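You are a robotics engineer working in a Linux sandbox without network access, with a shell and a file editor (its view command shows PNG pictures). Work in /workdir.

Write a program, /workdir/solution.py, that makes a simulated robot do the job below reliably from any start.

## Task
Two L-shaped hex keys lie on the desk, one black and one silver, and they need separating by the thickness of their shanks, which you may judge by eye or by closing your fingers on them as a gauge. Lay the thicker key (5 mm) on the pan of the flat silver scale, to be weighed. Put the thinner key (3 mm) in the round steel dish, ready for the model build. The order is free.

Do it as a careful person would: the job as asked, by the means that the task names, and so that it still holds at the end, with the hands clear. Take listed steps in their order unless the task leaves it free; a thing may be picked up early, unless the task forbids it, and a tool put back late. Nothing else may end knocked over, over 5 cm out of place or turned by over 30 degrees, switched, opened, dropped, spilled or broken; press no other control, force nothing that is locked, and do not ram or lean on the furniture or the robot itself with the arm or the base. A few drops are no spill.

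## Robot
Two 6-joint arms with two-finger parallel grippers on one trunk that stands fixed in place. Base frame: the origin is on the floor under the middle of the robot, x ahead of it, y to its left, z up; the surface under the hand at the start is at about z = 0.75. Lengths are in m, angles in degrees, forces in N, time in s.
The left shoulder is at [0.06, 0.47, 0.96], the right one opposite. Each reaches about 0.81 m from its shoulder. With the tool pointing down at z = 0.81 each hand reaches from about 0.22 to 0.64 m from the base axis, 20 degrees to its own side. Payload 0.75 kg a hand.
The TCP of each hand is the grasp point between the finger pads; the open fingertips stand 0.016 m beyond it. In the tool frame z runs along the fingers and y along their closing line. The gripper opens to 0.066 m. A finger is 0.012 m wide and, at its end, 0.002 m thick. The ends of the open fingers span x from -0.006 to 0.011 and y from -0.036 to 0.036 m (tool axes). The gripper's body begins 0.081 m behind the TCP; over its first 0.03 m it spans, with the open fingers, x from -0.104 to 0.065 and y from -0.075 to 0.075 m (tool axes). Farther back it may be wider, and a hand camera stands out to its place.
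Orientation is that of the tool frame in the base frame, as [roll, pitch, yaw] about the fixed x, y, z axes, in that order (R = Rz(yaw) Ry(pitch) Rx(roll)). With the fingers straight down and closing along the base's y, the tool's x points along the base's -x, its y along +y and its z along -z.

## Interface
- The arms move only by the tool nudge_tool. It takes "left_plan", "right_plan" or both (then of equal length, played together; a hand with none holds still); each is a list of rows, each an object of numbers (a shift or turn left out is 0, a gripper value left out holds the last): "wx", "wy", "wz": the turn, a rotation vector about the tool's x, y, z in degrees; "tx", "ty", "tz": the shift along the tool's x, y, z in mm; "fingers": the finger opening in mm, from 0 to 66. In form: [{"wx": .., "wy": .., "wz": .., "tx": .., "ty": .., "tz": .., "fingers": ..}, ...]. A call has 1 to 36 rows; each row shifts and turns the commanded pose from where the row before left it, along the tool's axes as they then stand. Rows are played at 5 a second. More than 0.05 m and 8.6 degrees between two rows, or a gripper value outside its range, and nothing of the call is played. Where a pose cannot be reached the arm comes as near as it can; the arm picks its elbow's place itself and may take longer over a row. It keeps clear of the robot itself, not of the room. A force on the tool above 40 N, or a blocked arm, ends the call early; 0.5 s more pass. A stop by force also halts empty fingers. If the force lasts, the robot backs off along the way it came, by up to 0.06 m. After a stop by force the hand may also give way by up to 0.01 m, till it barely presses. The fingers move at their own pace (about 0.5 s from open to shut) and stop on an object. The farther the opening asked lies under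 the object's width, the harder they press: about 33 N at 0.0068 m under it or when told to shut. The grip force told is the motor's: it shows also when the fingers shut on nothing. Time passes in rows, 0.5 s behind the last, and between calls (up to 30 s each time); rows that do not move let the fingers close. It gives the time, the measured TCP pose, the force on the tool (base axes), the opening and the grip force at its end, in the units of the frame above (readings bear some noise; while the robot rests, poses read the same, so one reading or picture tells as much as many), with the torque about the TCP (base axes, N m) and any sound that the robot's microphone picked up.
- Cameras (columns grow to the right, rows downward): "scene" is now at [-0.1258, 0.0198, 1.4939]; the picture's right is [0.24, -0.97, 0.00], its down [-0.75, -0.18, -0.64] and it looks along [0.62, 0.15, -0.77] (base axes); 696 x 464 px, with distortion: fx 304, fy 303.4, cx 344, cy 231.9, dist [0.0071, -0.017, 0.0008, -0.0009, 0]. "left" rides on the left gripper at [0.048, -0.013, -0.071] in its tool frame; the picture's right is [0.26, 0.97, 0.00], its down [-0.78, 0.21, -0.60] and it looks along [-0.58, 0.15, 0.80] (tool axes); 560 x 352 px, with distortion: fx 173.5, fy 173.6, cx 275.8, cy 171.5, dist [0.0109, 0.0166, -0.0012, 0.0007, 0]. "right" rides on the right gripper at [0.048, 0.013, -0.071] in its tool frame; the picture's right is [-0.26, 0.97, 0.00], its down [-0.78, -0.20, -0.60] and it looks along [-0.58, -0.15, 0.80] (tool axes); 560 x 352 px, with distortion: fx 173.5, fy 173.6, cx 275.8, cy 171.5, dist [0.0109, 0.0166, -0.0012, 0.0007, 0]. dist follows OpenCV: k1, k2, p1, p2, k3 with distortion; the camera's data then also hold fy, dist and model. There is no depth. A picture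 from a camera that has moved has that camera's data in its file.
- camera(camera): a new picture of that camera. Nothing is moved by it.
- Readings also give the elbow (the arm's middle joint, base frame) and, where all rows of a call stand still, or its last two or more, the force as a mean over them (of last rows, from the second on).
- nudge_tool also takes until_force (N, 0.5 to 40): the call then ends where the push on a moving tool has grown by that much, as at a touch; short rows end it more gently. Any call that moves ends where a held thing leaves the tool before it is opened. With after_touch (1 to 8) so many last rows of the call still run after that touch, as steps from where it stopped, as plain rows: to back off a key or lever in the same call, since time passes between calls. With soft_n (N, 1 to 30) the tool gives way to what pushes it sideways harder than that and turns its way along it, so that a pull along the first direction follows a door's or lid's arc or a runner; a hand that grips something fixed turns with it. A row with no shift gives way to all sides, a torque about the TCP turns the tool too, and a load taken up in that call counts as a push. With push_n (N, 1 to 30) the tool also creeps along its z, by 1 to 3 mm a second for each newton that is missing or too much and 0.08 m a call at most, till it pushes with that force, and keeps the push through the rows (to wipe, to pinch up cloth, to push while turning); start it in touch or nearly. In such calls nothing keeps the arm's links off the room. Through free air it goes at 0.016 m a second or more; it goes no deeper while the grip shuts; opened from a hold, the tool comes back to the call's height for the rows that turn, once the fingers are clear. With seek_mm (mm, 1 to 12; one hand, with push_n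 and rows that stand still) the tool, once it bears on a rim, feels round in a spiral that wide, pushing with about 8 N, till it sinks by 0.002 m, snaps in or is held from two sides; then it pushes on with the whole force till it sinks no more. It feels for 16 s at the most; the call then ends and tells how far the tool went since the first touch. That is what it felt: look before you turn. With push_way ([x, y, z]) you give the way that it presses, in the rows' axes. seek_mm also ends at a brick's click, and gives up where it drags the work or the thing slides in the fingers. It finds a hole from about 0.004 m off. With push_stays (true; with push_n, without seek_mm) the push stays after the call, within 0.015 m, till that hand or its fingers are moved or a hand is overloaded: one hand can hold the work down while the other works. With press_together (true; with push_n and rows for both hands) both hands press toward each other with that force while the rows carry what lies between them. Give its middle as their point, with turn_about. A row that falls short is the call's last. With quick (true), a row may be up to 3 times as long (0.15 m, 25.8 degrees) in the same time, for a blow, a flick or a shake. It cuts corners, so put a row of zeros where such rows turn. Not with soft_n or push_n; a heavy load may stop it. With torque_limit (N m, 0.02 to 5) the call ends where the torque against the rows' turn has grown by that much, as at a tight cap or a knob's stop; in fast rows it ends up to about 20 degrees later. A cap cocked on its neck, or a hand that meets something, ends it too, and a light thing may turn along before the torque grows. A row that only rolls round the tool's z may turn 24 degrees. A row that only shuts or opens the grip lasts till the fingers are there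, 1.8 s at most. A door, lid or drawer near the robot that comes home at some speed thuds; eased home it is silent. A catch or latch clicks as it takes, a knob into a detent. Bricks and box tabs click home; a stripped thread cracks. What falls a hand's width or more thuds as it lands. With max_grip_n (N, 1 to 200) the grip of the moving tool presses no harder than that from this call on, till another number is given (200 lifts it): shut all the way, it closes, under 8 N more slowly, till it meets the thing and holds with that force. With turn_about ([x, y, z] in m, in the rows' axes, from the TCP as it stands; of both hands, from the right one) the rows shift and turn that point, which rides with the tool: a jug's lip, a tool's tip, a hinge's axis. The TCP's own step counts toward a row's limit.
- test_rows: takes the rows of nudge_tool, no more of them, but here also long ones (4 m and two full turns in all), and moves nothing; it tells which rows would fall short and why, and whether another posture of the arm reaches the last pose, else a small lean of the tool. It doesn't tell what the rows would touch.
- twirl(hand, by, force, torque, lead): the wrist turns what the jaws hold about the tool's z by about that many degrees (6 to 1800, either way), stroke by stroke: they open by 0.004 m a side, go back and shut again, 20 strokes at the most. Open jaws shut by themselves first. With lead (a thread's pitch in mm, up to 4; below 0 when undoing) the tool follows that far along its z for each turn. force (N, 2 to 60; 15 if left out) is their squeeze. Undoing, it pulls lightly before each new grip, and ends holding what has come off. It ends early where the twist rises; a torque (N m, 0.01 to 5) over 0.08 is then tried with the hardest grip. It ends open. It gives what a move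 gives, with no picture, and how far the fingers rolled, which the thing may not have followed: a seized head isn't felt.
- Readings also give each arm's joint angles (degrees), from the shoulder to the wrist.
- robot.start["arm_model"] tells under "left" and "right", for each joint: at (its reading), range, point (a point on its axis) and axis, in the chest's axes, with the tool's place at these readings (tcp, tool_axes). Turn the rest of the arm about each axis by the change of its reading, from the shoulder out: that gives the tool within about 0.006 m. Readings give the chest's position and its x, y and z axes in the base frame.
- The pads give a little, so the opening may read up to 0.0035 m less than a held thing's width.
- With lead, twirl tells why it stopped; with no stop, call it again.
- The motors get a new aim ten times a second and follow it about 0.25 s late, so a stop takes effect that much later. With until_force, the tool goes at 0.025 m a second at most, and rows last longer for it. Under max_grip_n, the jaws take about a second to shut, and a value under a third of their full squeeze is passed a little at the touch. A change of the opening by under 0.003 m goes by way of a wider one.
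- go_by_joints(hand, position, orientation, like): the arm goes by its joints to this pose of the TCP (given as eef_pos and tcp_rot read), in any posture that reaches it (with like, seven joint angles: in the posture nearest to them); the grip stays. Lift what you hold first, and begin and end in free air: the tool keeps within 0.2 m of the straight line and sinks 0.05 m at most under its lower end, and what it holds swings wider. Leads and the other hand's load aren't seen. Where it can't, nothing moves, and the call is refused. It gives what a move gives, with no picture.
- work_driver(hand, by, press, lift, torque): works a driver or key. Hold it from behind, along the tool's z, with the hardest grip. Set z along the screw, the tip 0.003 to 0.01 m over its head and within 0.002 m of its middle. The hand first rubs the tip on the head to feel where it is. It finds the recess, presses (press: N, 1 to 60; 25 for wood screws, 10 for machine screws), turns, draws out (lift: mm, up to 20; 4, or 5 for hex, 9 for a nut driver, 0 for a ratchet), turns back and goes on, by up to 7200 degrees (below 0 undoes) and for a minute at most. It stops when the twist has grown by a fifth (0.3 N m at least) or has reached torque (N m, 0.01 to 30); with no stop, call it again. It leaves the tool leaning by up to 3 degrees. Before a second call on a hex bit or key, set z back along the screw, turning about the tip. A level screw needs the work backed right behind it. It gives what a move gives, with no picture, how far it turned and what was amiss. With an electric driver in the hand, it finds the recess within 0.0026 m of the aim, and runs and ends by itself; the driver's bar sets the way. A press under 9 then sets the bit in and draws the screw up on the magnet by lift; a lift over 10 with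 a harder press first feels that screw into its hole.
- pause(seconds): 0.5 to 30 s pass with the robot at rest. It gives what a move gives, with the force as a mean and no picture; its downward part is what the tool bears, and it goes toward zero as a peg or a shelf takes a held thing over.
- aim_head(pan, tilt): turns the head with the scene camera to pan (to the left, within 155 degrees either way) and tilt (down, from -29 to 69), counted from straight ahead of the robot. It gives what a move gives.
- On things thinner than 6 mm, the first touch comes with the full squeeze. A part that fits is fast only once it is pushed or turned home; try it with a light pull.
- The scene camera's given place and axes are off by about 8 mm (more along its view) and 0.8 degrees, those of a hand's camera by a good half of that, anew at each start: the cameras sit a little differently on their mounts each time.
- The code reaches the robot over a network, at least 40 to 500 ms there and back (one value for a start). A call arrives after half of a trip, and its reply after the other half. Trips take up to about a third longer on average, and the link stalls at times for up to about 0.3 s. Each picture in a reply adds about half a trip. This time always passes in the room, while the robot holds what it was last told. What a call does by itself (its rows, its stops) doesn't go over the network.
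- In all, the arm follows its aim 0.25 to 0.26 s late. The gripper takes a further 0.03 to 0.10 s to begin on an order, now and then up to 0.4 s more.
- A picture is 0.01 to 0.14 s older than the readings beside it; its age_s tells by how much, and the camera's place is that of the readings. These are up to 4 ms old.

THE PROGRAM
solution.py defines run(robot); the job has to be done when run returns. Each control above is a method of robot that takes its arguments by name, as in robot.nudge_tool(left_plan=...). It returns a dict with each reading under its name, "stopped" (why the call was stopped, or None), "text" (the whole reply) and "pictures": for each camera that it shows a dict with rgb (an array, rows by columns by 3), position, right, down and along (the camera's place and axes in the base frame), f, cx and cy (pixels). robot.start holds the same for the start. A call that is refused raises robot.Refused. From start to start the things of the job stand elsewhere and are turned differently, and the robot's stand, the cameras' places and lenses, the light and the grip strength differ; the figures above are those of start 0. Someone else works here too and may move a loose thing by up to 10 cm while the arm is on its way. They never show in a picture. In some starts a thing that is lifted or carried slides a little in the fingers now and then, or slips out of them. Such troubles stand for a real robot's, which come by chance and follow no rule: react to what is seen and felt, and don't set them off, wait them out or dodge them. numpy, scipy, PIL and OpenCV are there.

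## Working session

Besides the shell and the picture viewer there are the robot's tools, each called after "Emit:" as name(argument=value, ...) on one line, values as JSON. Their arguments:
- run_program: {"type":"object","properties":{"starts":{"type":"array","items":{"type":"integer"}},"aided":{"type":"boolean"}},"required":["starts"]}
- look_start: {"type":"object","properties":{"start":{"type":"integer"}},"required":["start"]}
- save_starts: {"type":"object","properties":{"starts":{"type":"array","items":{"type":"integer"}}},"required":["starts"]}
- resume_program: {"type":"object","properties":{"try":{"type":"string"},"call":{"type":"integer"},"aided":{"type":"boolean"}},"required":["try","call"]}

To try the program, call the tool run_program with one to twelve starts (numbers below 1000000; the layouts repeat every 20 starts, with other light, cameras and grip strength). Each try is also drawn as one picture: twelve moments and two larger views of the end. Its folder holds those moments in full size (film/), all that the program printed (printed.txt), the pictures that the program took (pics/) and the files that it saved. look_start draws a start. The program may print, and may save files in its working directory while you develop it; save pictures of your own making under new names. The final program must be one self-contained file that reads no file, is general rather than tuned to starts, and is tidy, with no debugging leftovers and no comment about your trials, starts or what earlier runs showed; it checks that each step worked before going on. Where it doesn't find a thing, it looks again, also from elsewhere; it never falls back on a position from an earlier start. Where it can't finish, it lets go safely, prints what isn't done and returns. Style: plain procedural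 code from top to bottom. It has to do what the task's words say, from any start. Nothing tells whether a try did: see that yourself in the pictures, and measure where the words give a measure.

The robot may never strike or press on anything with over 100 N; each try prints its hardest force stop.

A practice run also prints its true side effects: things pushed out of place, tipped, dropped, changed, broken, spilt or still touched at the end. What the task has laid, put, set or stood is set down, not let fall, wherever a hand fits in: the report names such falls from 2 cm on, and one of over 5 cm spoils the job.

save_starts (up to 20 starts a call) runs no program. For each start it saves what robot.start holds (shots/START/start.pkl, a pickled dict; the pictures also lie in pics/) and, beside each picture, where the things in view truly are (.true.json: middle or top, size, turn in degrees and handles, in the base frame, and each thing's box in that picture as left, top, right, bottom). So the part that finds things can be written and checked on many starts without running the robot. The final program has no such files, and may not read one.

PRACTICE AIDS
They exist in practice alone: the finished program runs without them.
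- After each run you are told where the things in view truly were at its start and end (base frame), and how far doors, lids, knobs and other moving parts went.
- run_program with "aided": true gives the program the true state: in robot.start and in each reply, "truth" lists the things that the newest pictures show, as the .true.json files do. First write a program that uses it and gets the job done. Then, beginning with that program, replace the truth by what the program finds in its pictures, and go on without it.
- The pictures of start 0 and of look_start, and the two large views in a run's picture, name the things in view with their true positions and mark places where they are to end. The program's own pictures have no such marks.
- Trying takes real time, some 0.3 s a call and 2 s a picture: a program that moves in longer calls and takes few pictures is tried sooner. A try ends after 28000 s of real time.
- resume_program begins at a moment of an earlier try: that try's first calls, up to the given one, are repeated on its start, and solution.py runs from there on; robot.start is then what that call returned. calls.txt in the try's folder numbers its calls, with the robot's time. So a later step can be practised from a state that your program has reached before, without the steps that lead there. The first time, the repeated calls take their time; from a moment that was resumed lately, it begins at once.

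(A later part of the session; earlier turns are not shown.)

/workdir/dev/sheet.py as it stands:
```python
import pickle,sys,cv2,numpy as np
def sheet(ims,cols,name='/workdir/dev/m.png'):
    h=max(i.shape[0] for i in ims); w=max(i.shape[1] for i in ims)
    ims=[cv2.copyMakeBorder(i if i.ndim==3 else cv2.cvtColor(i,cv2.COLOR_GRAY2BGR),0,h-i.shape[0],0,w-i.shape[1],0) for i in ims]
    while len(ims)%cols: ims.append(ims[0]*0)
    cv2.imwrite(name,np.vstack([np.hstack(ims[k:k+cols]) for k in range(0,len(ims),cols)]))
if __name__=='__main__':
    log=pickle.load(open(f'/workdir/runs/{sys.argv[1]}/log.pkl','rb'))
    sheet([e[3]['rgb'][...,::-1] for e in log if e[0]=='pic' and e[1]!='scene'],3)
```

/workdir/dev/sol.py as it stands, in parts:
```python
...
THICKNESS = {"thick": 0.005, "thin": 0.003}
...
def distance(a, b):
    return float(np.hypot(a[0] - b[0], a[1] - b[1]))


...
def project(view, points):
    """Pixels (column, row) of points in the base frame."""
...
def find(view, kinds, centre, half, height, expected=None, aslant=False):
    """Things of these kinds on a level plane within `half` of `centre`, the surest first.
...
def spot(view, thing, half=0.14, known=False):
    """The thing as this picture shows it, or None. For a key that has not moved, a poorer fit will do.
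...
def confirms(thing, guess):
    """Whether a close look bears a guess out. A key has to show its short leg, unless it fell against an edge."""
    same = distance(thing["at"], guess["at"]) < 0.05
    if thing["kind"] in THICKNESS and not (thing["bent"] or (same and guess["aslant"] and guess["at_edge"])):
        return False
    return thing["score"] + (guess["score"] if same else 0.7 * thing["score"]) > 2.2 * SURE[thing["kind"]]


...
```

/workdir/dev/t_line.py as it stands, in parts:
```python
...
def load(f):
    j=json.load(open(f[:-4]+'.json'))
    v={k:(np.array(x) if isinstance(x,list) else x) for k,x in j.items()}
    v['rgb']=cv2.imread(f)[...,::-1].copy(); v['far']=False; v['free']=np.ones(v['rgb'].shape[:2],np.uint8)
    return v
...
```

```bash
cd /workdir/dev; cat > t_conf.py <<'E'
import pickle,glob,sys,os
from sol import *
out=[]
for d in sorted(glob.glob('/workdir/runs/0[1-9]*')):
    if d.split('/')[-1]<'012' or not os.path.exists(d+'/log.pkl'): continue
    txt=open(d+'/printed.txt').read()
    if 'HARNESS' not in txt and 'slipped' not in txt: continue
    log=pickle.load(open(d+'/log.pkl','rb')); stack=[]; n=-1; rec=[]
    for e in log:
        if e[0]=='in': stack.append(e[1]); continue
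        stack.pop()
        if e[1] in('head_picture','hand_picture'): view=e[3]; n+=1
        if e[1]=='find' and stack and stack[-1]=='deliver' and not view['far']:
            a=e[2]
            g=next((x for x in a if isinstance(x,dict)),None)
            if g and g['kind'] in THICKNESS and g.get('aslant') and len(a[0])==2:
                g.setdefault('at_edge',False)
                t=spot(view,g); raw=[f for f in find(view,tuple(THICKNESS),g['at'],0.14,g['height'],g,True) if f['kind']==g['kind']]
                rec.append([d.split('/')[-1],n,g,t,raw[0] if raw else None,None,view])
        if e[1]=='pick_up' and e[3] is not None:
            key=e[2][1]
            for r in rec:
                if r[5] is None and r[2]['kind']==key['kind']: r[5]=key['at']
    out+=rec
pickle.dump(out,open('conf.pkl','wb'))
for run,n,g,t,raw,true,v in out:
    x=t or raw
    print(run,n,g['kind'],f"guess {g['score']:.2f} edge {int(g['at_edge'])}",'|',('spot' if t else 'raw '),x and f"{x['score']:.2f} bent {int(x['bent'])} same {int(distance(x['at'],g['at'])<0.05)}",'CONF' if t and confirms(t,g) else '----', '?' if true is None or x is None else ('TRUE' if distance(true,x['at'])<0.03 else 'false'))
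E
timeout 560 python3 t_conf.py
```

```text
012_start65 5 thick guess 0.73 edge 1 | spot 0.63 bent 1 same 1 CONF TRUE
012_start65 11 thick guess 0.82 edge 0 | spot 0.80 bent 1 same 1 CONF TRUE
012_start65 13 thick guess 0.82 edge 0 | spot 0.79 bent 1 same 1 CONF TRUE
012_start65 15 thick guess 0.82 edge 0 | spot 0.80 bent 1 same 1 CONF TRUE
012_start65 17 thick guess 0.81 edge 0 | spot 0.78 bent 1 same 1 CONF TRUE
012_start65 19 thick guess 0.81 edge 0 | spot 0.81 bent 1 same 1 CONF TRUE
012_start65 23 thick guess 0.65 edge 1 | spot 0.59 bent 1 same 1 CONF ?
012_start65 26 thick guess 0.65 edge 1 | raw  0.54 bent 1 same 1 ---- ?
012_start65 27 thick guess 0.65 edge 1 | raw  0.51 bent 1 same 1 ---- ?
012_start65 35 thick guess 0.61 edge 1 | spot 0.55 bent 1 same 1 ---- ?
012_start65 36 thick guess 0.61 edge 1 | raw  0.54 bent 1 same 1 ---- ?
012_start65 44 thick guess 0.63 edge 1 | spot 0.57 bent 1 same 1 ---- ?
012_start65 45 thick guess 0.63 edge 1 | raw  0.52 bent 1 same 1 ---- ?
012_start65 52 thick guess 0.64 edge 1 | spot 0.55 bent 1 same 1 ---- ?
012_start65 53 thick guess 0.64 edge 1 | raw  0.53 bent 1 same 1 ---- ?
012_start65 61 thick guess 0.61 edge 1 | spot 0.59 bent 1 same 1 ---- ?
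012_start65 62 thick guess 0.61 edge 1 | raw  0.50 bent 1 same 1 ---- ?
012_start69 9 thick guess 0.83 edge 1 | spot 0.87 bent 1 same 1 CONF TRUE
012_start69 15 thick guess 0.87 edge 0 | spot 0.89 bent 1 same 1 CONF TRUE
012_start69 19 thick guess 0.82 edge 1 | spot 0.79 bent 1 same 1 CONF TRUE
012_start69 23 thick guess 0.89 edge 1 | spot 0.77 bent 1 same 1 CONF TRUE
012_start69 28 thick guess 0.88 edge 0 | spot 0.91 bent 1 same 1 CONF TRUE
012_start69 34 thick guess 0.81 edge 0 | spot 0.85 bent 1 same 1 CONF TRUE
012_start69 36 thick guess 0.81 edge 0 | spot 0.86 bent 1 same 1 CONF TRUE
012_start69 38 thick guess 0.82 edge 0 | spot 0.85 bent 1 same 1 CONF TRUE
012_start69 40 thick guess 0.82 edge 0 | spot 0.86 bent 1 same 1 CONF TRUE
012_start69 42 thick guess 0.82 edge 0 | spot 0.86 bent 1 same 1 CONF TRUE
012_start69 46 thick guess 0.84 edge 0 | spot 0.91 bent 1 same 1 CONF TRUE
012_start69 52 thick guess 0.71 edge 0 | spot 0.90 bent 1 same 1 CONF TRUE
012_start69 56 thick guess 0.79 edge 1 | spot 0.81 bent 1 same 1 CONF TRUE
012_start69 62 thick guess 0.84 edge 0 | spot 0.89 bent 1 same 1 CONF TRUE
012_start69 64 thick guess 0.84 edge 0 | spot 0.88 bent 1 same 1 CONF TRUE
012_start69 66 thick guess 0.84 edge 0 | spot 0.88 bent 1 same 1 CONF TRUE
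012_start69 68 thick guess 0.84 edge 0 | spot 0.88 bent 1 same 1 CONF TRUE
012_start69 70 thick guess 0.84 edge 0 | spot 0.88 bent 1 same 1 CONF TRUE
012_start69 74 thick guess 0.82 edge 1 | spot 0.84 bent 1 same 1 CONF TRUE
012_start69 80 thick guess 0.86 edge 0 | spot 0.86 bent 1 same 1 CONF TRUE
012_start69 82 thick guess 0.86 edge 0 | spot 0.86 bent 1 same 1 CONF TRUE
012_start69 86 thick guess 0.88 edge 0 | spot 0.91 bent 1 same 1 CONF TRUE
012_start70 9 thick guess 0.85 edge 0 | spot 0.85 bent 1 same 1 CONF TRUE
012_start70 13 thick guess 0.85 edge 0 | spot 0.86 bent 1 same 1 CONF TRUE
012_start70 18 thick guess 0.71 edge 0 | spot 0.69 bent 1 same 1 CONF TRUE
012_start70 24 thick guess 0.82 edge 0 | spot 0.76 bent 1 same 1 CONF TRUE
012_start70 29 thick guess 0.71 edge 1 | spot 0.63 bent 1 same 1 CONF TRUE
012_start70 35 thick guess 0.86 edge 0 | spot 0.77 bent 1 same 1 CONF TRUE
012_start70 39 thick guess 0.67 edge 1 | raw  0.53 bent 1 same 1 ---- TRUE
012_start70 40 thick guess 0.67 edge 1 | raw  0.51 bent 1 same 0 ---- false
012_start70 46 thick guess 0.57 edge 0 | raw  0.38 bent 0 same 0 ---- false
012_start70 47 thick guess 0.57 edge 0 | raw  None ---- ?
012_start70 65 thick guess 0.67 edge 1 | raw  0.52 bent 1 same 1 ---- TRUE
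012_start70 66 thick guess 0.67 edge 1 | raw  0.52 bent 1 same 1 ---- TRUE
012_start70 72 thick guess 0.57 edge 0 | raw  0.42 bent 1 same 0 ---- false
012_start70 73 thick guess 0.57 edge 0 | raw  None ---- ?
012_start70 89 thick guess 0.63 edge 1 | raw  0.52 bent 1 same 1 ---- TRUE
012_start70 90 thick guess 0.63 edge 1 | raw  0.52 bent 1 same 0 ---- TRUE
012_start70 99 thick guess 0.82 edge 1 | spot 0.75 bent 1 same 1 CONF TRUE
012_start70 105 thick guess 0.83 edge 0 | spot 0.78 bent 1 same 1 CONF TRUE
012_start70 109 thick guess 0.72 edge 1 | spot 0.65 bent 0 same 1 CONF TRUE
012_start70 116 thick guess 0.85 edge 0 | spot 0.75 bent 1 same 1 CONF TRUE
012_start70 121 thick guess 0.81 edge 0 | spot 0.85 bent 1 same 1 CONF TRUE
012_start70 127 thick guess 0.75 edge 0 | spot 0.75 bent 1 same 1 CONF TRUE
013_start65 8 thick guess 1.01 edge 1 | spot 0.92 bent 1 same 1 CONF TRUE
013_start65 14 thick guess 0.80 edge 0 | spot 0.89 bent 1 same 1 CONF ?
013_start65 16 thick guess 0.79 edge 0 | spot 0.89 bent 1 same 1 CONF ?
013_start65 18 thick guess 0.79 edge 0 | spot 0.89 bent 1 same 1 CONF ?
013_start65 20 thick guess 0.79 edge 0 | spot 0.90 bent 1 same 1 CONF ?
013_start65 22 thick guess 0.78 edge 0 | spot 0.88 bent 1 same 1 CONF ?
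013_start65 24 thick guess 0.80 edge 0 | spot 0.87 bent 1 same 1 CONF ?
013_start65 26 thick guess 0.80 edge 0 | spot 0.89 bent 1 same 1 CONF ?
013_start65 28 thick guess 0.79 edge 0 | spot 0.88 bent 1 same 1 CONF ?
013_start65 30 thick guess 0.79 edge 0 | spot 0.88 bent 1 same 1 CONF ?
013_start65 32 thick guess 0.79 edge 0 | spot 0.89 bent 1 same 1 CONF ?
013_start65 34 thick guess 0.78 edge 0 | spot 0.88 bent 1 same 1 CONF ?
013_start65 36 thick guess 0.79 edge 0 | spot 0.87 bent 1 same 1 CONF ?
013_start65 38 thick guess 0.79 edge 0 | spot 0.88 bent 1 same 1 CONF ?
013_start69 5 thick guess 1.06 edge 1 | spot 0.85 bent 1 same 1 CONF TRUE
013_start69 11 thick guess 0.94 edge 0 | spot 0.90 bent 1 same 1 CONF TRUE
013_start69 15 thick guess 1.02 edge 1 | spot 0.78 bent 1 same 1 CONF TRUE
013_start69 21 thick guess 1.06 edge 0 | spot 0.89 bent 1 same 1 CONF TRUE
013_start69 25 thick guess 1.04 edge 1 | spot 0.85 bent 1 same 1 CONF TRUE
013_start69 31 thick guess 1.05 edge 0 | spot 0.90 bent 1 same 1 CONF TRUE
013_start69 35 thick guess 0.91 edge 1 | spot 0.78 bent 1 same 1 CONF TRUE
013_start69 41 thick guess 1.06 edge 0 | spot 0.87 bent 1 same 1 CONF TRUE
013_start69 45 thick guess 1.07 edge 1 | spot 0.85 bent 1 same 1 CONF TRUE
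013_start69 51 thick guess 1.08 edge 0 | spot 0.90 bent 1 same 1 CONF TRUE
013_start69 55 thick guess 0.94 edge 1 | spot 0.79 bent 1 same 1 CONF TRUE
013_start70 5 thick guess 0.96 edge 0 | spot 0.85 bent 1 same 1 CONF TRUE
013_start70 11 thick guess 1.03 edge 0 | spot 0.74 bent 1 same 1 CONF TRUE
013_start70 20 thick guess 0.43 edge 0 | raw  0.30 bent 1 same 0 ---- ?
013_start70 21 thick guess 0.43 edge 0 | raw  0.44 bent 0 same 0 ---- ?
013_start70 42 thick guess 0.46 edge 0 | raw  0.37 bent 1 same 0 ---- ?
013_start70 43 thick guess 0.46 edge 0 | raw  None ---- ?
013_start70 44 thick guess 0.45 edge 0 | raw  0.48 bent 1 same 0 ---- ?
013_start70 45 thick guess 0.45 edge 0 | raw  0.48 bent 0 same 0 ---- ?
013_start70 72 thick guess 0.46 edge 0 | raw  0.43 bent 0 same 0 ---- ?
013_start70 73 thick guess 0.46 edge 0 | raw  0.40 bent 0 same 0 ---- ?
013_start70 74 thick guess 0.45 edge 0 | raw  0.30 bent 1 same 0 ---- ?
013_start70 75 thick guess 0.45 edge 0 | raw  None ---- ?
013_start70 76 thick guess 0.40 edge 0 | raw  0.22 bent 1 same 0 ---- ?
013_start70 77 thick guess 0.40 edge 0 | raw  0.27 bent 0 same 0 ---- ?
013_start70 96 thick guess 0.40 edge 0 | raw  0.29 bent 1 same 0 ---- ?
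013_start70 97 thick guess 0.40 edge 0 | raw  0.44 bent 0 same 0 ---- ?
013_start70 118 thick guess 0.40 edge 0 | raw  0.33 bent 1 same 0 ---- ?
013_start70 119 thick guess 0.40 edge 0 | spot 0.55 bent 0 same 0 ---- ?
013_start70 142 thick guess 0.45 edge 0 | raw  0.43 bent 0 same 0 ---- ?
013_start70 143 thick guess 0.45 edge 0 | raw  0.38 bent 0 same 0 ---- ?
013_start70 144 thick guess 0.42 edge 0 | raw  0.32 bent 1 same 0 ---- ?
013_start70 145 thick guess 0.42 edge 0 | raw  0.35 bent 1 same 0 ---- ?
013_start70 170 thick guess 0.40 edge 0 | raw  0.31 bent 1 same 0 ---- ?
013_start70 171 thick guess 0.40 edge 0 | raw  0.34 bent 1 same 0 ---- ?
014_start64 11 thick guess 0.92 edge 1 | spot 0.91 bent 1 same 1 CONF TRUE
014_start79 11 thick guess 1.00 edge 0 | spot 0.91 bent 1 same 1 CONF false
014_start79 16 thick guess 0.84 edge 1 | spot 0.91 bent 1 same 1 CONF TRUE
015_start81 9 thin guess 0.71 edge 1 | spot 0.71 bent 1 same 1 CONF TRUE
015_start81 22 thin guess 0.41 edge 0 | spot 0.50 bent 0 same 1 ---- ?
015_start81 23 thin guess 0.41 edge 0 | spot 0.49 bent 0 same 1 ---- ?
015_start81 43 thin guess 0.38 edge 0 | spot 0.50 bent 1 same 0 ---- ?
015_start81 44 thin guess 0.38 edge 0 | spot 0.50 bent 1 same 1 ---- ?
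015_start81 45 thin guess 0.35 edge 0 | spot 0.41 bent 0 same 1 ---- ?
015_start81 46 thin guess 0.35 edge 0 | raw  0.41 bent 0 same 1 ---- ?
015_start81 66 thin guess 0.47 edge 0 | raw  0.38 bent 1 same 0 ---- ?
015_start81 67 thin guess 0.47 edge 0 | raw  0.43 bent 1 same 0 ---- ?
015_start81 68 thin guess 0.40 edge 0 | spot 0.44 bent 0 same 1 ---- ?
015_start81 69 thin guess 0.40 edge 0 | spot 0.43 bent 0 same 1 ---- ?
015_start81 89 thin guess 0.40 edge 0 | spot 0.42 bent 0 same 1 ---- ?
015_start81 90 thin guess 0.40 edge 0 | spot 0.44 bent 0 same 1 ---- ?
015_start81 112 thin guess 0.44 edge 0 | raw  0.40 bent 1 same 0 ---- ?
015_start81 113 thin guess 0.44 edge 0 | raw  None ---- ?
015_start81 150 thin guess 0.44 edge 0 | spot 0.51 bent 0 same 1 ---- ?
015_start81 151 thin guess 0.44 edge 0 | spot 0.50 bent 0 same 1 ---- ?
015_start81 152 thin guess 0.41 edge 0 | raw  0.39 bent 0 same 0 ---- ?
015_start81 153 thin guess 0.41 edge 0 | raw  0.45 bent 1 same 0 ---- ?
015_start81 154 thin guess 0.39 edge 0 | spot 0.43 bent 0 same 1 ---- ?
015_start81 155 thin guess 0.39 edge 0 | spot 0.43 bent 0 same 1 ---- ?
015_start81 192 thin guess 0.48 edge 0 | raw  0.38 bent 1 same 0 ---- ?
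015_start81 193 thin guess 0.48 edge 0 | raw  0.43 bent 1 same 0 ---- ?
015_start81 194 thin guess 0.39 edge 0 | spot 0.51 bent 0 same 0 ---- ?
015_start81 195 thin guess 0.39 edge 0 | spot 0.43 bent 0 same 1 ---- ?
015_start81 215 thin guess 0.45 edge 0 | raw  0.38 bent 1 same 0 ---- ?
015_start81 216 thin guess 0.45 edge 0 | raw  0.42 bent 1 same 0 ---- ?
015_start81 217 thin guess 0.38 edge 0 | spot 0.53 bent 0 same 0 ---- ?
015_start81 218 thin guess 0.38 edge 0 | raw  0.50 bent 0 same 0 ---- ?
015_start81 236 thin guess 0.48 edge 0 | raw  0.41 bent 0 same 0 ---- ?
015_start81 237 thin guess 0.48 edge 0 | raw  None ---- ?
015_start81 238 thin guess 0.43 edge 0 | spot 0.51 bent 0 same 1 ---- ?
015_start81 239 thin guess 0.43 edge 0 | spot 0.50 bent 0 same 1 ---- ?
015_start81 240 thin guess 0.39 edge 0 | spot 0.44 bent 0 same 1 ---- ?
015_start81 241 thin guess 0.39 edge 0 | spot 0.44 bent 0 same 1 ---- ?
015_start81 259 thin guess 0.49 edge 0 | raw  0.42 bent 0 same 0 ---- ?
015_start81 260 thin guess 0.49 edge 0 | raw  0.46 bent 1 same 0 ---- ?
015_start81 282 thin guess 0.46 edge 0 | spot 0.44 bent 0 same 1 ---- ?
015_start81 283 thin guess 0.46 edge 0 | spot 0.51 bent 0 same 0 ---- ?
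015_start82 14 thin guess 0.47 edge 0 | spot 0.55 bent 1 same 1 ---- ?
015_start82 15 thin guess 0.47 edge 0 | spot 0.52 bent 1 same 1 ---- ?
015_start82 16 thin guess 0.45 edge 0 | raw  0.39 bent 1 same 0 ---- ?
015_start82 17 thin guess 0.45 edge 0 | raw  None ---- ?
015_start82 18 thin guess 0.42 edge 0 | spot 0.37 bent 0 same 1 ---- ?
015_start82 19 thin guess 0.42 edge 0 | raw  0.36 bent 0 same 0 ---- ?
015_start82 20 thin guess 0.41 edge 0 | spot 0.45 bent 0 same 1 ---- ?
015_start82 21 thin guess 0.41 edge 0 | spot 0.47 bent 0 same 1 ---- ?
015_start82 41 thin guess 0.49 edge 0 | spot 0.53 bent 1 same 1 ---- ?
015_start82 42 thin guess 0.49 edge 0 | spot 0.54 bent 1 same 1 ---- ?
015_start82 43 thin guess 0.46 edge 0 | raw  0.39 bent 1 same 0 ---- ?
015_start82 44 thin guess 0.46 edge 0 | raw  None ---- ?
015_start82 45 thin guess 0.43 edge 0 | raw  None ---- ?
015_start82 46 thin guess 0.43 edge 0 | raw  0.33 bent 0 same 0 ---- ?
015_start82 47 thin guess 0.43 edge 0 | raw  0.36 bent 0 same 0 ---- ?
015_start82 48 thin guess 0.43 edge 0 | spot 0.37 bent 0 same 1 ---- ?
015_start82 65 thin guess 0.59 edge 1 | raw  0.39 bent 0 same 0 ---- ?
015_start82 66 thin guess 0.59 edge 1 | raw  0.16 bent 0 same 0 ---- ?
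015_start82 72 thin guess 0.49 edge 0 | spot 0.53 bent 1 same 1 ---- ?
015_start82 73 thin guess 0.49 edge 0 | spot 0.52 bent 1 same 1 ---- ?
015_start82 74 thin guess 0.43 edge 0 | raw  None ---- ?
015_start82 75 thin guess 0.43 edge 0 | raw  0.32 bent 0 same 0 ---- ?
015_start82 76 thin guess 0.42 edge 0 | raw  0.38 bent 0 same 0 ---- ?
015_start82 77 thin guess 0.42 edge 0 | spot 0.39 bent 0 same 1 ---- ?
015_start82 95 thin guess 0.48 edge 0 | spot 0.53 bent 1 same 1 ---- ?
015_start82 96 thin guess 0.48 edge 0 | spot 0.53 bent 1 same 1 ---- ?
015_start82 97 thin guess 0.43 edge 0 | raw  0.29 bent 1 same 1 ---- ?
015_start82 98 thin guess 0.43 edge 0 | raw  0.20 bent 0 same 0 ---- ?
015_start82 99 thin guess 0.43 edge 0 | spot 0.37 bent 0 same 1 ---- ?
015_start82 100 thin guess 0.43 edge 0 | spot 0.40 bent 0 same 1 ---- ?
015_start82 101 thin guess 0.42 edge 0 | spot 0.53 bent 0 same 0 ---- ?
015_start82 102 thin guess 0.42 edge 0 | spot 0.46 bent 0 same 1 ---- ?
015_start82 103 thin guess 0.40 edge 0 | raw  None ---- ?
015_start82 104 thin guess 0.40 edge 0 | raw  0.28 bent 1 same 0 ---- ?
015_start82 119 thin guess 0.56 edge 0 | raw  0.38 bent 1 same 0 ---- ?
015_start82 120 thin guess 0.56 edge 0 | raw  None ---- ?
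015_start82 124 thin guess 0.49 edge 0 | spot 0.53 bent 1 same 1 ---- ?
015_start82 125 thin guess 0.49 edge 0 | spot 0.51 bent 1 same 1 ---- ?
015_start82 126 thin guess 0.42 edge 0 | raw  0.34 bent 0 same 0 ---- ?
015_start82 127 thin guess 0.42 edge 0 | raw  None ---- ?
015_start82 149 thin guess 0.50 edge 0 | raw  0.41 bent 1 same 0 ---- ?
015_start82 150 thin guess 0.50 edge 0 | raw  None ---- ?
015_start82 151 thin guess 0.48 edge 0 | spot 0.53 bent 1 same 1 ---- ?
015_start82 152 thin guess 0.48 edge 0 | spot 0.52 bent 1 same 1 ---- ?
015_start82 153 thin guess 0.45 edge 0 | raw  0.49 bent 0 same 0 ---- ?
015_start82 154 thin guess 0.45 edge 0 | raw  0.32 bent 0 same 0 ---- ?
015_start82 155 thin guess 0.45 edge 0 | raw  None ---- ?
015_start82 156 thin guess 0.45 edge 0 | raw  None ---- ?
015_start82 176 thin guess 0.49 edge 0 | spot 0.53 bent 1 same 1 ---- ?
015_start82 177 thin guess 0.49 edge 0 | spot 0.51 bent 1 same 1 ---- ?
015_start82 178 thin guess 0.44 edge 0 | raw  None ---- ?
015_start82 179 thin guess 0.44 edge 0 | raw  0.35 bent 0 same 0 ---- ?
015_start82 180 thin guess 0.42 edge 0 | raw  None ---- ?
015_start82 181 thin guess 0.42 edge 0 | spot 0.46 bent 0 same 1 ---- ?
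015_start82 191 thin guess 0.49 edge 0 | spot 0.54 bent 1 same 1 ---- ?
015_start82 192 thin guess 0.49 edge 0 | spot 0.52 bent 1 same 1 ---- ?
015_start82 193 thin guess 0.43 edge 0 | raw  0.17 bent 0 same 1 ---- ?
015_start82 194 thin guess 0.43 edge 0 | raw  0.27 bent 0 same 0 ---- ?
015_start82 195 thin guess 0.41 edge 0 | spot 0.38 bent 0 same 1 ---- ?
015_start82 196 thin guess 0.41 edge 0 | spot 0.39 bent 0 same 1 ---- ?
015_start82 197 thin guess 0.40 edge 0 | spot 0.49 bent 0 same 1 ---- ?
015_start82 198 thin guess 0.40 edge 0 | spot 0.51 bent 0 same 1 ---- ?
015_start82 214 thin guess 0.55 edge 1 | raw  0.33 bent 0 same 0 ---- ?
015_start82 215 thin guess 0.55 edge 1 | raw  0.25 bent 0 same 1 ---- ?
015_start82 216 thin guess 0.48 edge 0 | spot 0.53 bent 1 same 1 ---- ?
015_start82 217 thin guess 0.48 edge 0 | spot 0.52 bent 1 same 1 ---- ?
015_start82 218 thin guess 0.43 edge 0 | raw  None ---- ?
015_start82 219 thin guess 0.43 edge 0 | raw  0.34 bent 0 same 0 ---- ?
015_start82 220 thin guess 0.42 edge 0 | spot 0.38 bent 0 same 1 ---- ?
015_start82 221 thin guess 0.42 edge 0 | spot 0.39 bent 0 same 1 ---- ?
015_start82 237 thin guess 0.53 edge 0 | raw  0.41 bent 1 same 0 ---- ?
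015_start82 238 thin guess 0.53 edge 0 | raw  None ---- ?
015_start82 239 thin guess 0.48 edge 0 | spot 0.54 bent 1 same 1 ---- ?
015_start82 240 thin guess 0.48 edge 0 | spot 0.52 bent 1 same 1 ---- ?
015_start82 241 thin guess 0.43 edge 0 | raw  0.18 bent 0 same 0 ---- ?
015_start82 242 thin guess 0.43 edge 0 | raw  0.32 bent 0 same 0 ---- ?
015_start82 243 thin guess 0.41 edge 0 | spot 0.44 bent 0 same 1 ---- ?
015_start82 244 thin guess 0.41 edge 0 | spot 0.46 bent 0 same 1 ---- ?
015_start82 262 thin guess 0.48 edge 0 | spot 0.55 bent 1 same 1 ---- ?
015_start82 263 thin guess 0.48 edge 0 | spot 0.53 bent 1 same 1 ---- ?
015_start82 264 thin guess 0.48 edge 0 | raw  0.35 bent 0 same 0 ---- ?
015_start82 265 thin guess 0.48 edge 0 | spot 0.39 bent 0 same 1 ---- ?
015_start82 266 thin guess 0.43 edge 0 | raw  None ---- ?
015_start82 267 thin guess 0.43 edge 0 | raw  0.42 bent 0 same 0 ---- ?
015_start82 268 thin guess 0.41 edge 0 | spot 0.50 bent 0 same 1 ---- ?
015_start82 269 thin guess 0.41 edge 0 | spot 0.51 bent 0 same 1 ---- ?
015_start82 282 thin guess 0.60 edge 1 | raw  0.33 bent 0 same 0 ---- ?
015_start82 283 thin guess 0.60 edge 1 | raw  None ---- ?
015_start82 287 thin guess 0.49 edge 0 | spot 0.54 bent 1 same 1 ---- ?
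015_start82 288 thin guess 0.49 edge 0 | spot 0.54 bent 1 same 1 ---- ?
015_start82 289 thin guess 0.49 edge 0 | raw  0.41 bent 1 same 0 ---- ?
015_start82 290 thin guess 0.49 edge 0 | raw  None ---- ?
015_start82 291 thin guess 0.43 edge 0 | raw  0.35 bent 0 same 0 ---- ?
015_start82 292 thin guess 0.43 edge 0 | spot 0.38 bent 0 same 1 ---- ?
015_start82 310 thin guess 0.52 edge 0 | raw  0.40 bent 1 same 0 ---- ?
015_start82 311 thin guess 0.52 edge 0 | raw  None ---- ?
015_start82 312 thin guess 0.50 edge 0 | spot 0.54 bent 1 same 1 ---- ?
015_start82 313 thin guess 0.50 edge 0 | spot 0.53 bent 1 same 1 ---- ?
015_start82 314 thin guess 0.41 edge 0 | spot 0.52 bent 0 same 0 ---- ?
015_start82 315 thin guess 0.41 edge 0 | raw  None ---- ?
015_start82 316 thin guess 0.41 edge 0 | spot 0.46 bent 0 same 1 ---- ?
015_start82 317 thin guess 0.41 edge 0 | spot 0.44 bent 0 same 1 ---- ?
015_start83 28 thin guess 0.67 edge 1 | spot 0.60 bent 1 same 1 CONF TRUE
015_start83 41 thin guess 0.51 edge 0 | spot 0.55 bent 1 same 1 ---- ?
015_start83 42 thin guess 0.51 edge 0 | spot 0.53 bent 1 same 1 ---- ?
015_start83 43 thin guess 0.50 edge 0 | raw  0.44 bent 1 same 0 ---- ?
015_start83 44 thin guess 0.50 edge 0 | raw  0.39 bent 1 same 0 ---- ?
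015_start83 45 thin guess 0.47 edge 0 | spot 0.47 bent 0 same 1 ---- ?
015_start83 46 thin guess 0.47 edge 0 | raw  0.47 bent 0 same 1 ---- ?
015_start83 68 thin guess 0.51 edge 0 | spot 0.55 bent 1 same 1 ---- ?
015_start83 69 thin guess 0.51 edge 0 | spot 0.54 bent 1 same 1 ---- ?
015_start83 70 thin guess 0.49 edge 0 | spot 0.51 bent 1 same 0 ---- ?
015_start83 71 thin guess 0.49 edge 0 | spot 0.47 bent 0 same 1 ---- ?
015_start83 93 thin guess 0.52 edge 0 | spot 0.55 bent 1 same 1 ---- ?
015_start83 94 thin guess 0.52 edge 0 | spot 0.54 bent 1 same 1 ---- ?
015_start83 116 thin guess 0.51 edge 0 | spot 0.55 bent 1 same 1 ---- ?
015_start83 117 thin guess 0.51 edge 0 | spot 0.54 bent 1 same 1 ---- ?
015_start83 118 thin guess 0.50 edge 0 | spot 0.47 bent 0 same 1 ---- ?
015_start83 119 thin guess 0.50 edge 0 | spot 0.48 bent 0 same 1 ---- ?
015_start83 141 thin guess 0.52 edge 0 | spot 0.54 bent 1 same 1 ---- ?
015_start83 142 thin guess 0.52 edge 0 | spot 0.54 bent 1 same 1 ---- ?
015_start83 143 thin guess 0.48 edge 0 | spot 0.49 bent 0 same 1 ---- ?
015_start83 144 thin guess 0.48 edge 0 | spot 0.48 bent 0 same 1 ---- ?
015_start83 166 thin guess 0.52 edge 0 | spot 0.54 bent 1 same 1 ---- ?
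015_start83 167 thin guess 0.52 edge 0 | spot 0.53 bent 1 same 1 ---- ?
015_start83 168 thin guess 0.46 edge 0 | spot 0.50 bent 0 same 1 ---- ?
015_start83 169 thin guess 0.46 edge 0 | spot 0.48 bent 0 same 1 ---- ?
015_start83 191 thin guess 0.52 edge 0 | spot 0.54 bent 1 same 1 ---- ?
015_start83 192 thin guess 0.52 edge 0 | spot 0.53 bent 1 same 1 ---- ?
015_start83 193 thin guess 0.48 edge 0 | spot 0.51 bent 1 same 0 ---- ?
015_start83 194 thin guess 0.48 edge 0 | spot 0.47 bent 0 same 1 ---- ?
015_start83 216 thin guess 0.51 edge 0 | spot 0.54 bent 1 same 1 ---- ?
015_start83 217 thin guess 0.51 edge 0 | spot 0.55 bent 1 same 1 ---- ?
015_start83 239 thin guess 0.51 edge 0 | spot 0.55 bent 1 same 1 ---- ?
015_start83 240 thin guess 0.51 edge 0 | spot 0.54 bent 1 same 1 ---- ?
015_start83 262 thin guess 0.52 edge 0 | spot 0.54 bent 1 same 1 ---- ?
015_start83 263 thin guess 0.52 edge 0 | spot 0.54 bent 1 same 1 ---- ?
015_start83 285 thin guess 0.52 edge 0 | spot 0.55 bent 1 same 1 ---- ?
015_start83 286 thin guess 0.52 edge 0 | spot 0.54 bent 1 same 1 ---- ?
015_start83 287 thin guess 0.49 edge 0 | spot 0.48 bent 0 same 1 ---- ?
015_start83 288 thin guess 0.49 edge 0 | spot 0.50 bent 0 same 1 ---- ?
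015_start83 310 thin guess 0.52 edge 0 | spot 0.55 bent 1 same 1 ---- ?
015_start83 311 thin guess 0.52 edge 0 | spot 0.53 bent 1 same 1 ---- ?
015_start83 312 thin guess 0.49 edge 0 | spot 0.48 bent 0 same 1 ---- ?
015_start83 313 thin guess 0.49 edge 0 | raw  0.47 bent 0 same 1 ---- ?
015_start83 314 thin guess 0.49 edge 0 | raw  0.43 bent 1 same 0 ---- ?
015_start83 315 thin guess 0.49 edge 0 | raw  0.38 bent 1 same 0 ---- ?
015_start83 337 thin guess 0.51 edge 0 | spot 0.55 bent 1 same 1 ---- ?
015_start83 338 thin guess 0.51 edge 0 | spot 0.54 bent 1 same 1 ---- ?
015_start84 18 thin guess 0.54 edge 0 | raw  0.40 bent 1 same 0 ---- ?
015_start84 19 thin guess 0.54 edge 0 | raw  0.40 bent 1 same 0 ---- ?
015_start84 20 thin guess 0.51 edge 0 | spot 0.54 bent 1 same 1 ---- ?
015_start84 21 thin guess 0.51 edge 0 | spot 0.55 bent 1 same 1 ---- ?
015_start84 22 thin guess 0.41 edge 0 | raw  0.47 bent 0 same 1 ---- ?
015_start84 23 thin guess 0.41 edge 0 | spot 0.46 bent 0 same 1 ---- ?
015_start84 33 thin guess 0.50 edge 0 | raw  0.38 bent 1 same 0 ---- ?
015_start84 34 thin guess 0.50 edge 0 | raw  0.39 bent 1 same 0 ---- ?
015_start84 35 thin guess 0.49 edge 0 | spot 0.54 bent 1 same 1 ---- ?
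015_start84 36 thin guess 0.49 edge 0 | spot 0.52 bent 1 same 1 ---- ?
015_start84 37 thin guess 0.40 edge 0 | spot 0.58 bent 0 same 0 ---- ?
015_start84 38 thin guess 0.40 edge 0 | raw  None ---- ?
015_start84 51 thin guess 0.51 edge 0 | raw  0.39 bent 1 same 0 ---- ?
015_start84 52 thin guess 0.51 edge 0 | raw  0.40 bent 1 same 0 ---- ?
015_start84 53 thin guess 0.51 edge 0 | spot 0.57 bent 1 same 1 ---- ?
015_start84 54 thin guess 0.51 edge 0 | spot 0.53 bent 1 same 1 ---- ?
015_start84 68 thin guess 0.50 edge 0 | spot 0.56 bent 1 same 1 ---- ?
015_start84 69 thin guess 0.50 edge 0 | spot 0.54 bent 1 same 1 ---- ?
015_start84 70 thin guess 0.46 edge 0 | raw  0.41 bent 1 same 0 ---- ?
015_start84 71 thin guess 0.46 edge 0 | raw  0.42 bent 1 same 0 ---- ?
015_start84 72 thin guess 0.45 edge 0 | spot 0.50 bent 0 same 1 ---- ?
015_start84 73 thin guess 0.45 edge 0 | spot 0.50 bent 0 same 1 ---- ?
015_start84 86 thin guess 0.54 edge 0 | raw  0.39 bent 1 same 0 ---- ?
015_start84 87 thin guess 0.54 edge 0 | raw  0.40 bent 1 same 0 ---- ?
015_start84 88 thin guess 0.50 edge 0 | spot 0.57 bent 1 same 1 ---- ?
015_start84 89 thin guess 0.50 edge 0 | spot 0.55 bent 1 same 1 ---- ?
015_start84 90 thin guess 0.41 edge 0 | spot 0.41 bent 0 same 1 ---- ?
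015_start84 91 thin guess 0.41 edge 0 | raw  0.41 bent 0 same 0 ---- ?
015_start84 104 thin guess 0.53 edge 0 | raw  0.40 bent 1 same 0 ---- ?
015_start84 105 thin guess 0.53 edge 0 | raw  0.41 bent 1 same 0 ---- ?
015_start84 106 thin guess 0.51 edge 0 | spot 0.58 bent 1 same 1 ---- ?
015_start84 107 thin guess 0.51 edge 0 | spot 0.54 bent 1 same 1 ---- ?
015_start84 108 thin guess 0.42 edge 0 | spot 0.50 bent 0 same 1 ---- ?
015_start84 109 thin guess 0.42 edge 0 | spot 0.49 bent 0 same 1 ---- ?
015_start84 121 thin guess 0.52 edge 0 | raw  0.40 bent 1 same 0 ---- ?
015_start84 122 thin guess 0.52 edge 0 | raw  0.42 bent 1 same 0 ---- ?
015_start84 123 thin guess 0.52 edge 0 | spot 0.57 bent 1 same 1 ---- ?
015_start84 124 thin guess 0.52 edge 0 | spot 0.54 bent 1 same 1 ---- ?
015_start84 125 thin guess 0.44 edge 0 | spot 0.50 bent 0 same 1 ---- ?
015_start84 126 thin guess 0.44 edge 0 | spot 0.50 bent 0 same 1 ---- ?
015_start84 154 thin guess 0.50 edge 0 | raw  0.39 bent 1 same 0 ---- ?
015_start84 155 thin guess 0.50 edge 0 | raw  0.45 bent 1 same 0 ---- ?
015_start84 156 thin guess 0.49 edge 0 | spot 0.58 bent 1 same 1 ---- ?
015_start84 157 thin guess 0.49 edge 0 | spot 0.53 bent 1 same 1 ---- ?
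015_start84 177 thin guess 0.53 edge 0 | raw  0.43 bent 1 same 0 ---- ?
015_start84 178 thin guess 0.53 edge 0 | raw  0.43 bent 1 same 0 ---- ?
015_start84 179 thin guess 0.49 edge 0 | spot 0.58 bent 1 same 1 ---- ?
015_start84 180 thin guess 0.49 edge 0 | spot 0.54 bent 1 same 1 ---- ?
015_start84 181 thin guess 0.42 edge 0 | raw  0.46 bent 0 same 1 ---- ?
015_start84 182 thin guess 0.42 edge 0 | spot 0.48 bent 0 same 1 ---- ?
015_start84 205 thin guess 0.50 edge 0 | spot 0.57 bent 1 same 1 ---- ?
015_start84 206 thin guess 0.50 edge 0 | spot 0.53 bent 1 same 1 ---- ?
015_start84 207 thin guess 0.42 edge 0 | raw  None ---- ?
015_start84 208 thin guess 0.42 edge 0 | raw  0.45 bent 0 same 1 ---- ?
015_start84 209 thin guess 0.40 edge 0 | spot 0.41 bent 0 same 1 ---- ?
015_start84 210 thin guess 0.40 edge 0 | raw  0.40 bent 0 same 0 ---- ?
015_start84 230 thin guess 0.51 edge 0 | spot 0.57 bent 1 same 1 ---- ?
015_start84 231 thin guess 0.51 edge 0 | spot 0.53 bent 1 same 1 ---- ?
015_start84 232 thin guess 0.51 edge 0 | spot 0.58 bent 1 same 1 ---- ?
015_start84 233 thin guess 0.51 edge 0 | spot 0.54 bent 1 same 1 ---- ?
015_start84 234 thin guess 0.42 edge 0 | raw  0.47 bent 0 same 1 ---- ?
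015_start84 235 thin guess 0.42 edge 0 | raw  0.45 bent 0 same 1 ---- ?
015_start84 236 thin guess 0.41 edge 0 | raw  0.40 bent 0 same 1 ---- ?
015_start84 237 thin guess 0.41 edge 0 | raw  0.40 bent 0 same 1 ---- ?
015_start84 259 thin guess 0.50 edge 0 | spot 0.56 bent 1 same 1 ---- ?
015_start84 260 thin guess 0.50 edge 0 | spot 0.53 bent 1 same 1 ---- ?
015_start84 261 thin guess 0.46 edge 0 | raw  0.44 bent 1 same 0 ---- ?
015_start84 262 thin guess 0.46 edge 0 | raw  0.42 bent 1 same 0 ---- ?
015_start84 263 thin guess 0.42 edge 0 | raw  0.47 bent 0 same 1 ---- ?
015_start84 264 thin guess 0.42 edge 0 | spot 0.46 bent 0 same 1 ---- ?
015_start84 265 thin guess 0.41 edge 0 | spot 0.41 bent 0 same 1 ---- ?
015_start84 266 thin guess 0.41 edge 0 | raw  0.38 bent 0 same 1 ---- ?
015_start84 279 thin guess 0.50 edge 0 | spot 0.58 bent 1 same 1 ---- ?
015_start84 280 thin guess 0.50 edge 0 | spot 0.55 bent 1 same 1 ---- ?
015_start84 281 thin guess 0.46 edge 0 | raw  0.42 bent 1 same 0 ---- ?
015_start84 282 thin guess 0.46 edge 0 | raw  0.44 bent 1 same 0 ---- ?
015_start84 283 thin guess 0.40 edge 0 | spot 0.39 bent 0 same 1 ---- ?
015_start84 284 thin guess 0.40 edge 0 | raw  0.39 bent 0 same 1 ---- ?
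016_start85 11 thick guess 1.05 edge 0 | spot 0.89 bent 1 same 1 CONF TRUE
016_start85 17 thick guess 1.05 edge 0 | spot 0.89 bent 1 same 1 CONF TRUE
016_start87 17 thick guess 1.07 edge 0 | spot 0.89 bent 1 same 1 CONF TRUE
016_start87 23 thick guess 1.06 edge 0 | spot 0.91 bent 1 same 1 CONF TRUE
016_start89 16 thin guess 0.86 edge 0 | spot 0.78 bent 1 same 1 CONF TRUE
016_start89 22 thin guess 0.86 edge 0 | spot 0.78 bent 1 same 1 CONF TRUE
016_start89 28 thin guess 0.82 edge 0 | spot 0.77 bent 1 same 1 CONF TRUE
016_start94 10 thick guess 0.96 edge 0 | spot 0.92 bent 1 same 1 CONF TRUE
016_start94 19 thick guess 0.92 edge 0 | spot 0.92 bent 1 same 1 CONF TRUE
016_start94 24 thin guess 0.84 edge 0 | spot 0.73 bent 1 same 1 CONF TRUE
016_start94 28 thick guess 0.99 edge 0 | spot 0.92 bent 1 same 1 CONF TRUE
016_start94 33 thin guess 0.82 edge 0 | spot 0.80 bent 1 same 1 CONF TRUE
016_start94 38 thick guess 0.98 edge 0 | spot 0.91 bent 1 same 1 CONF TRUE
016_start94 44 thin guess 0.90 edge 0 | spot 0.81 bent 1 same 1 CONF TRUE
033_start1024 11 thick guess 1.03 edge 1 | spot 0.89 bent 1 same 1 CONF TRUE
033_start1024 17 thick guess 1.07 edge 0 | spot 0.93 bent 1 same 1 CONF false
033_start1024 23 thick guess 0.95 edge 0 | spot 0.91 bent 1 same 1 CONF TRUE
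034_start1019 16 thick guess 0.97 edge 0 | spot 0.79 bent 1 same 1 CONF TRUE
035_start2001 12 thick guess 0.73 edge 1 | spot 0.42 bent 1 same 1 ---- TRUE
035_start2001 13 thick guess 0.73 edge 1 | spot 0.44 bent 1 same 1 ---- TRUE
035_start2001 17 thick guess 0.28 edge 0 | raw  0.43 bent 0 same 0 ---- false
035_start2001 18 thick guess 0.28 edge 0 | raw  0.41 bent 0 same 0 ---- false
035_start2001 19 thick guess 0.24 edge 0 | raw  0.43 bent 0 same 1 ---- false
035_start2001 20 thick guess 0.24 edge 0 | raw  0.39 bent 0 same 1 ---- false
035_start2001 29 thick guess 0.36 edge 0 | spot 0.57 bent 1 same 0 ---- false
035_start2001 30 thick guess 0.36 edge 0 | spot 0.54 bent 1 same 1 ---- false
035_start2001 35 thick guess 0.77 edge 1 | spot 0.46 bent 1 same 1 CONF TRUE
```

```bash
cd /workdir/dev; cat > t_conf2.py <<'E'
import pickle
from sol import *
from sheet import sheet
out=pickle.load(open('conf.pkl','rb'))
want={('015_start84',106),('015_start83',41),('015_start82',14),('015_start81',44),('012_start65',35),('035_start2001',29)}
ims=[]
for run,n,g,t,raw,true,v in out:
    if (run,n) in want:
        x=t or raw; im=v['rgb'][...,::-1].copy()
        p=project(v,np.c_[x['points'],np.full(3,x['height'])]).astype(int)
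        for q in p: cv2.circle(im,tuple(map(int,q)),4,(0,0,255),1)
        print(run,n,x['at'].round(3)); ims.append(im)
sheet(ims,3)
E
python3 t_conf2.py
```

```text
012_start65 35 [0.51  0.139]
015_start81 44 [ 0.694 -0.519]
015_start82 14 [0.307 0.263]
015_start83 41 [ 0.322 -0.008]
015_start84 106 [0.273 0.205]
035_start2001 29 [ 0.633 -0.496]
```

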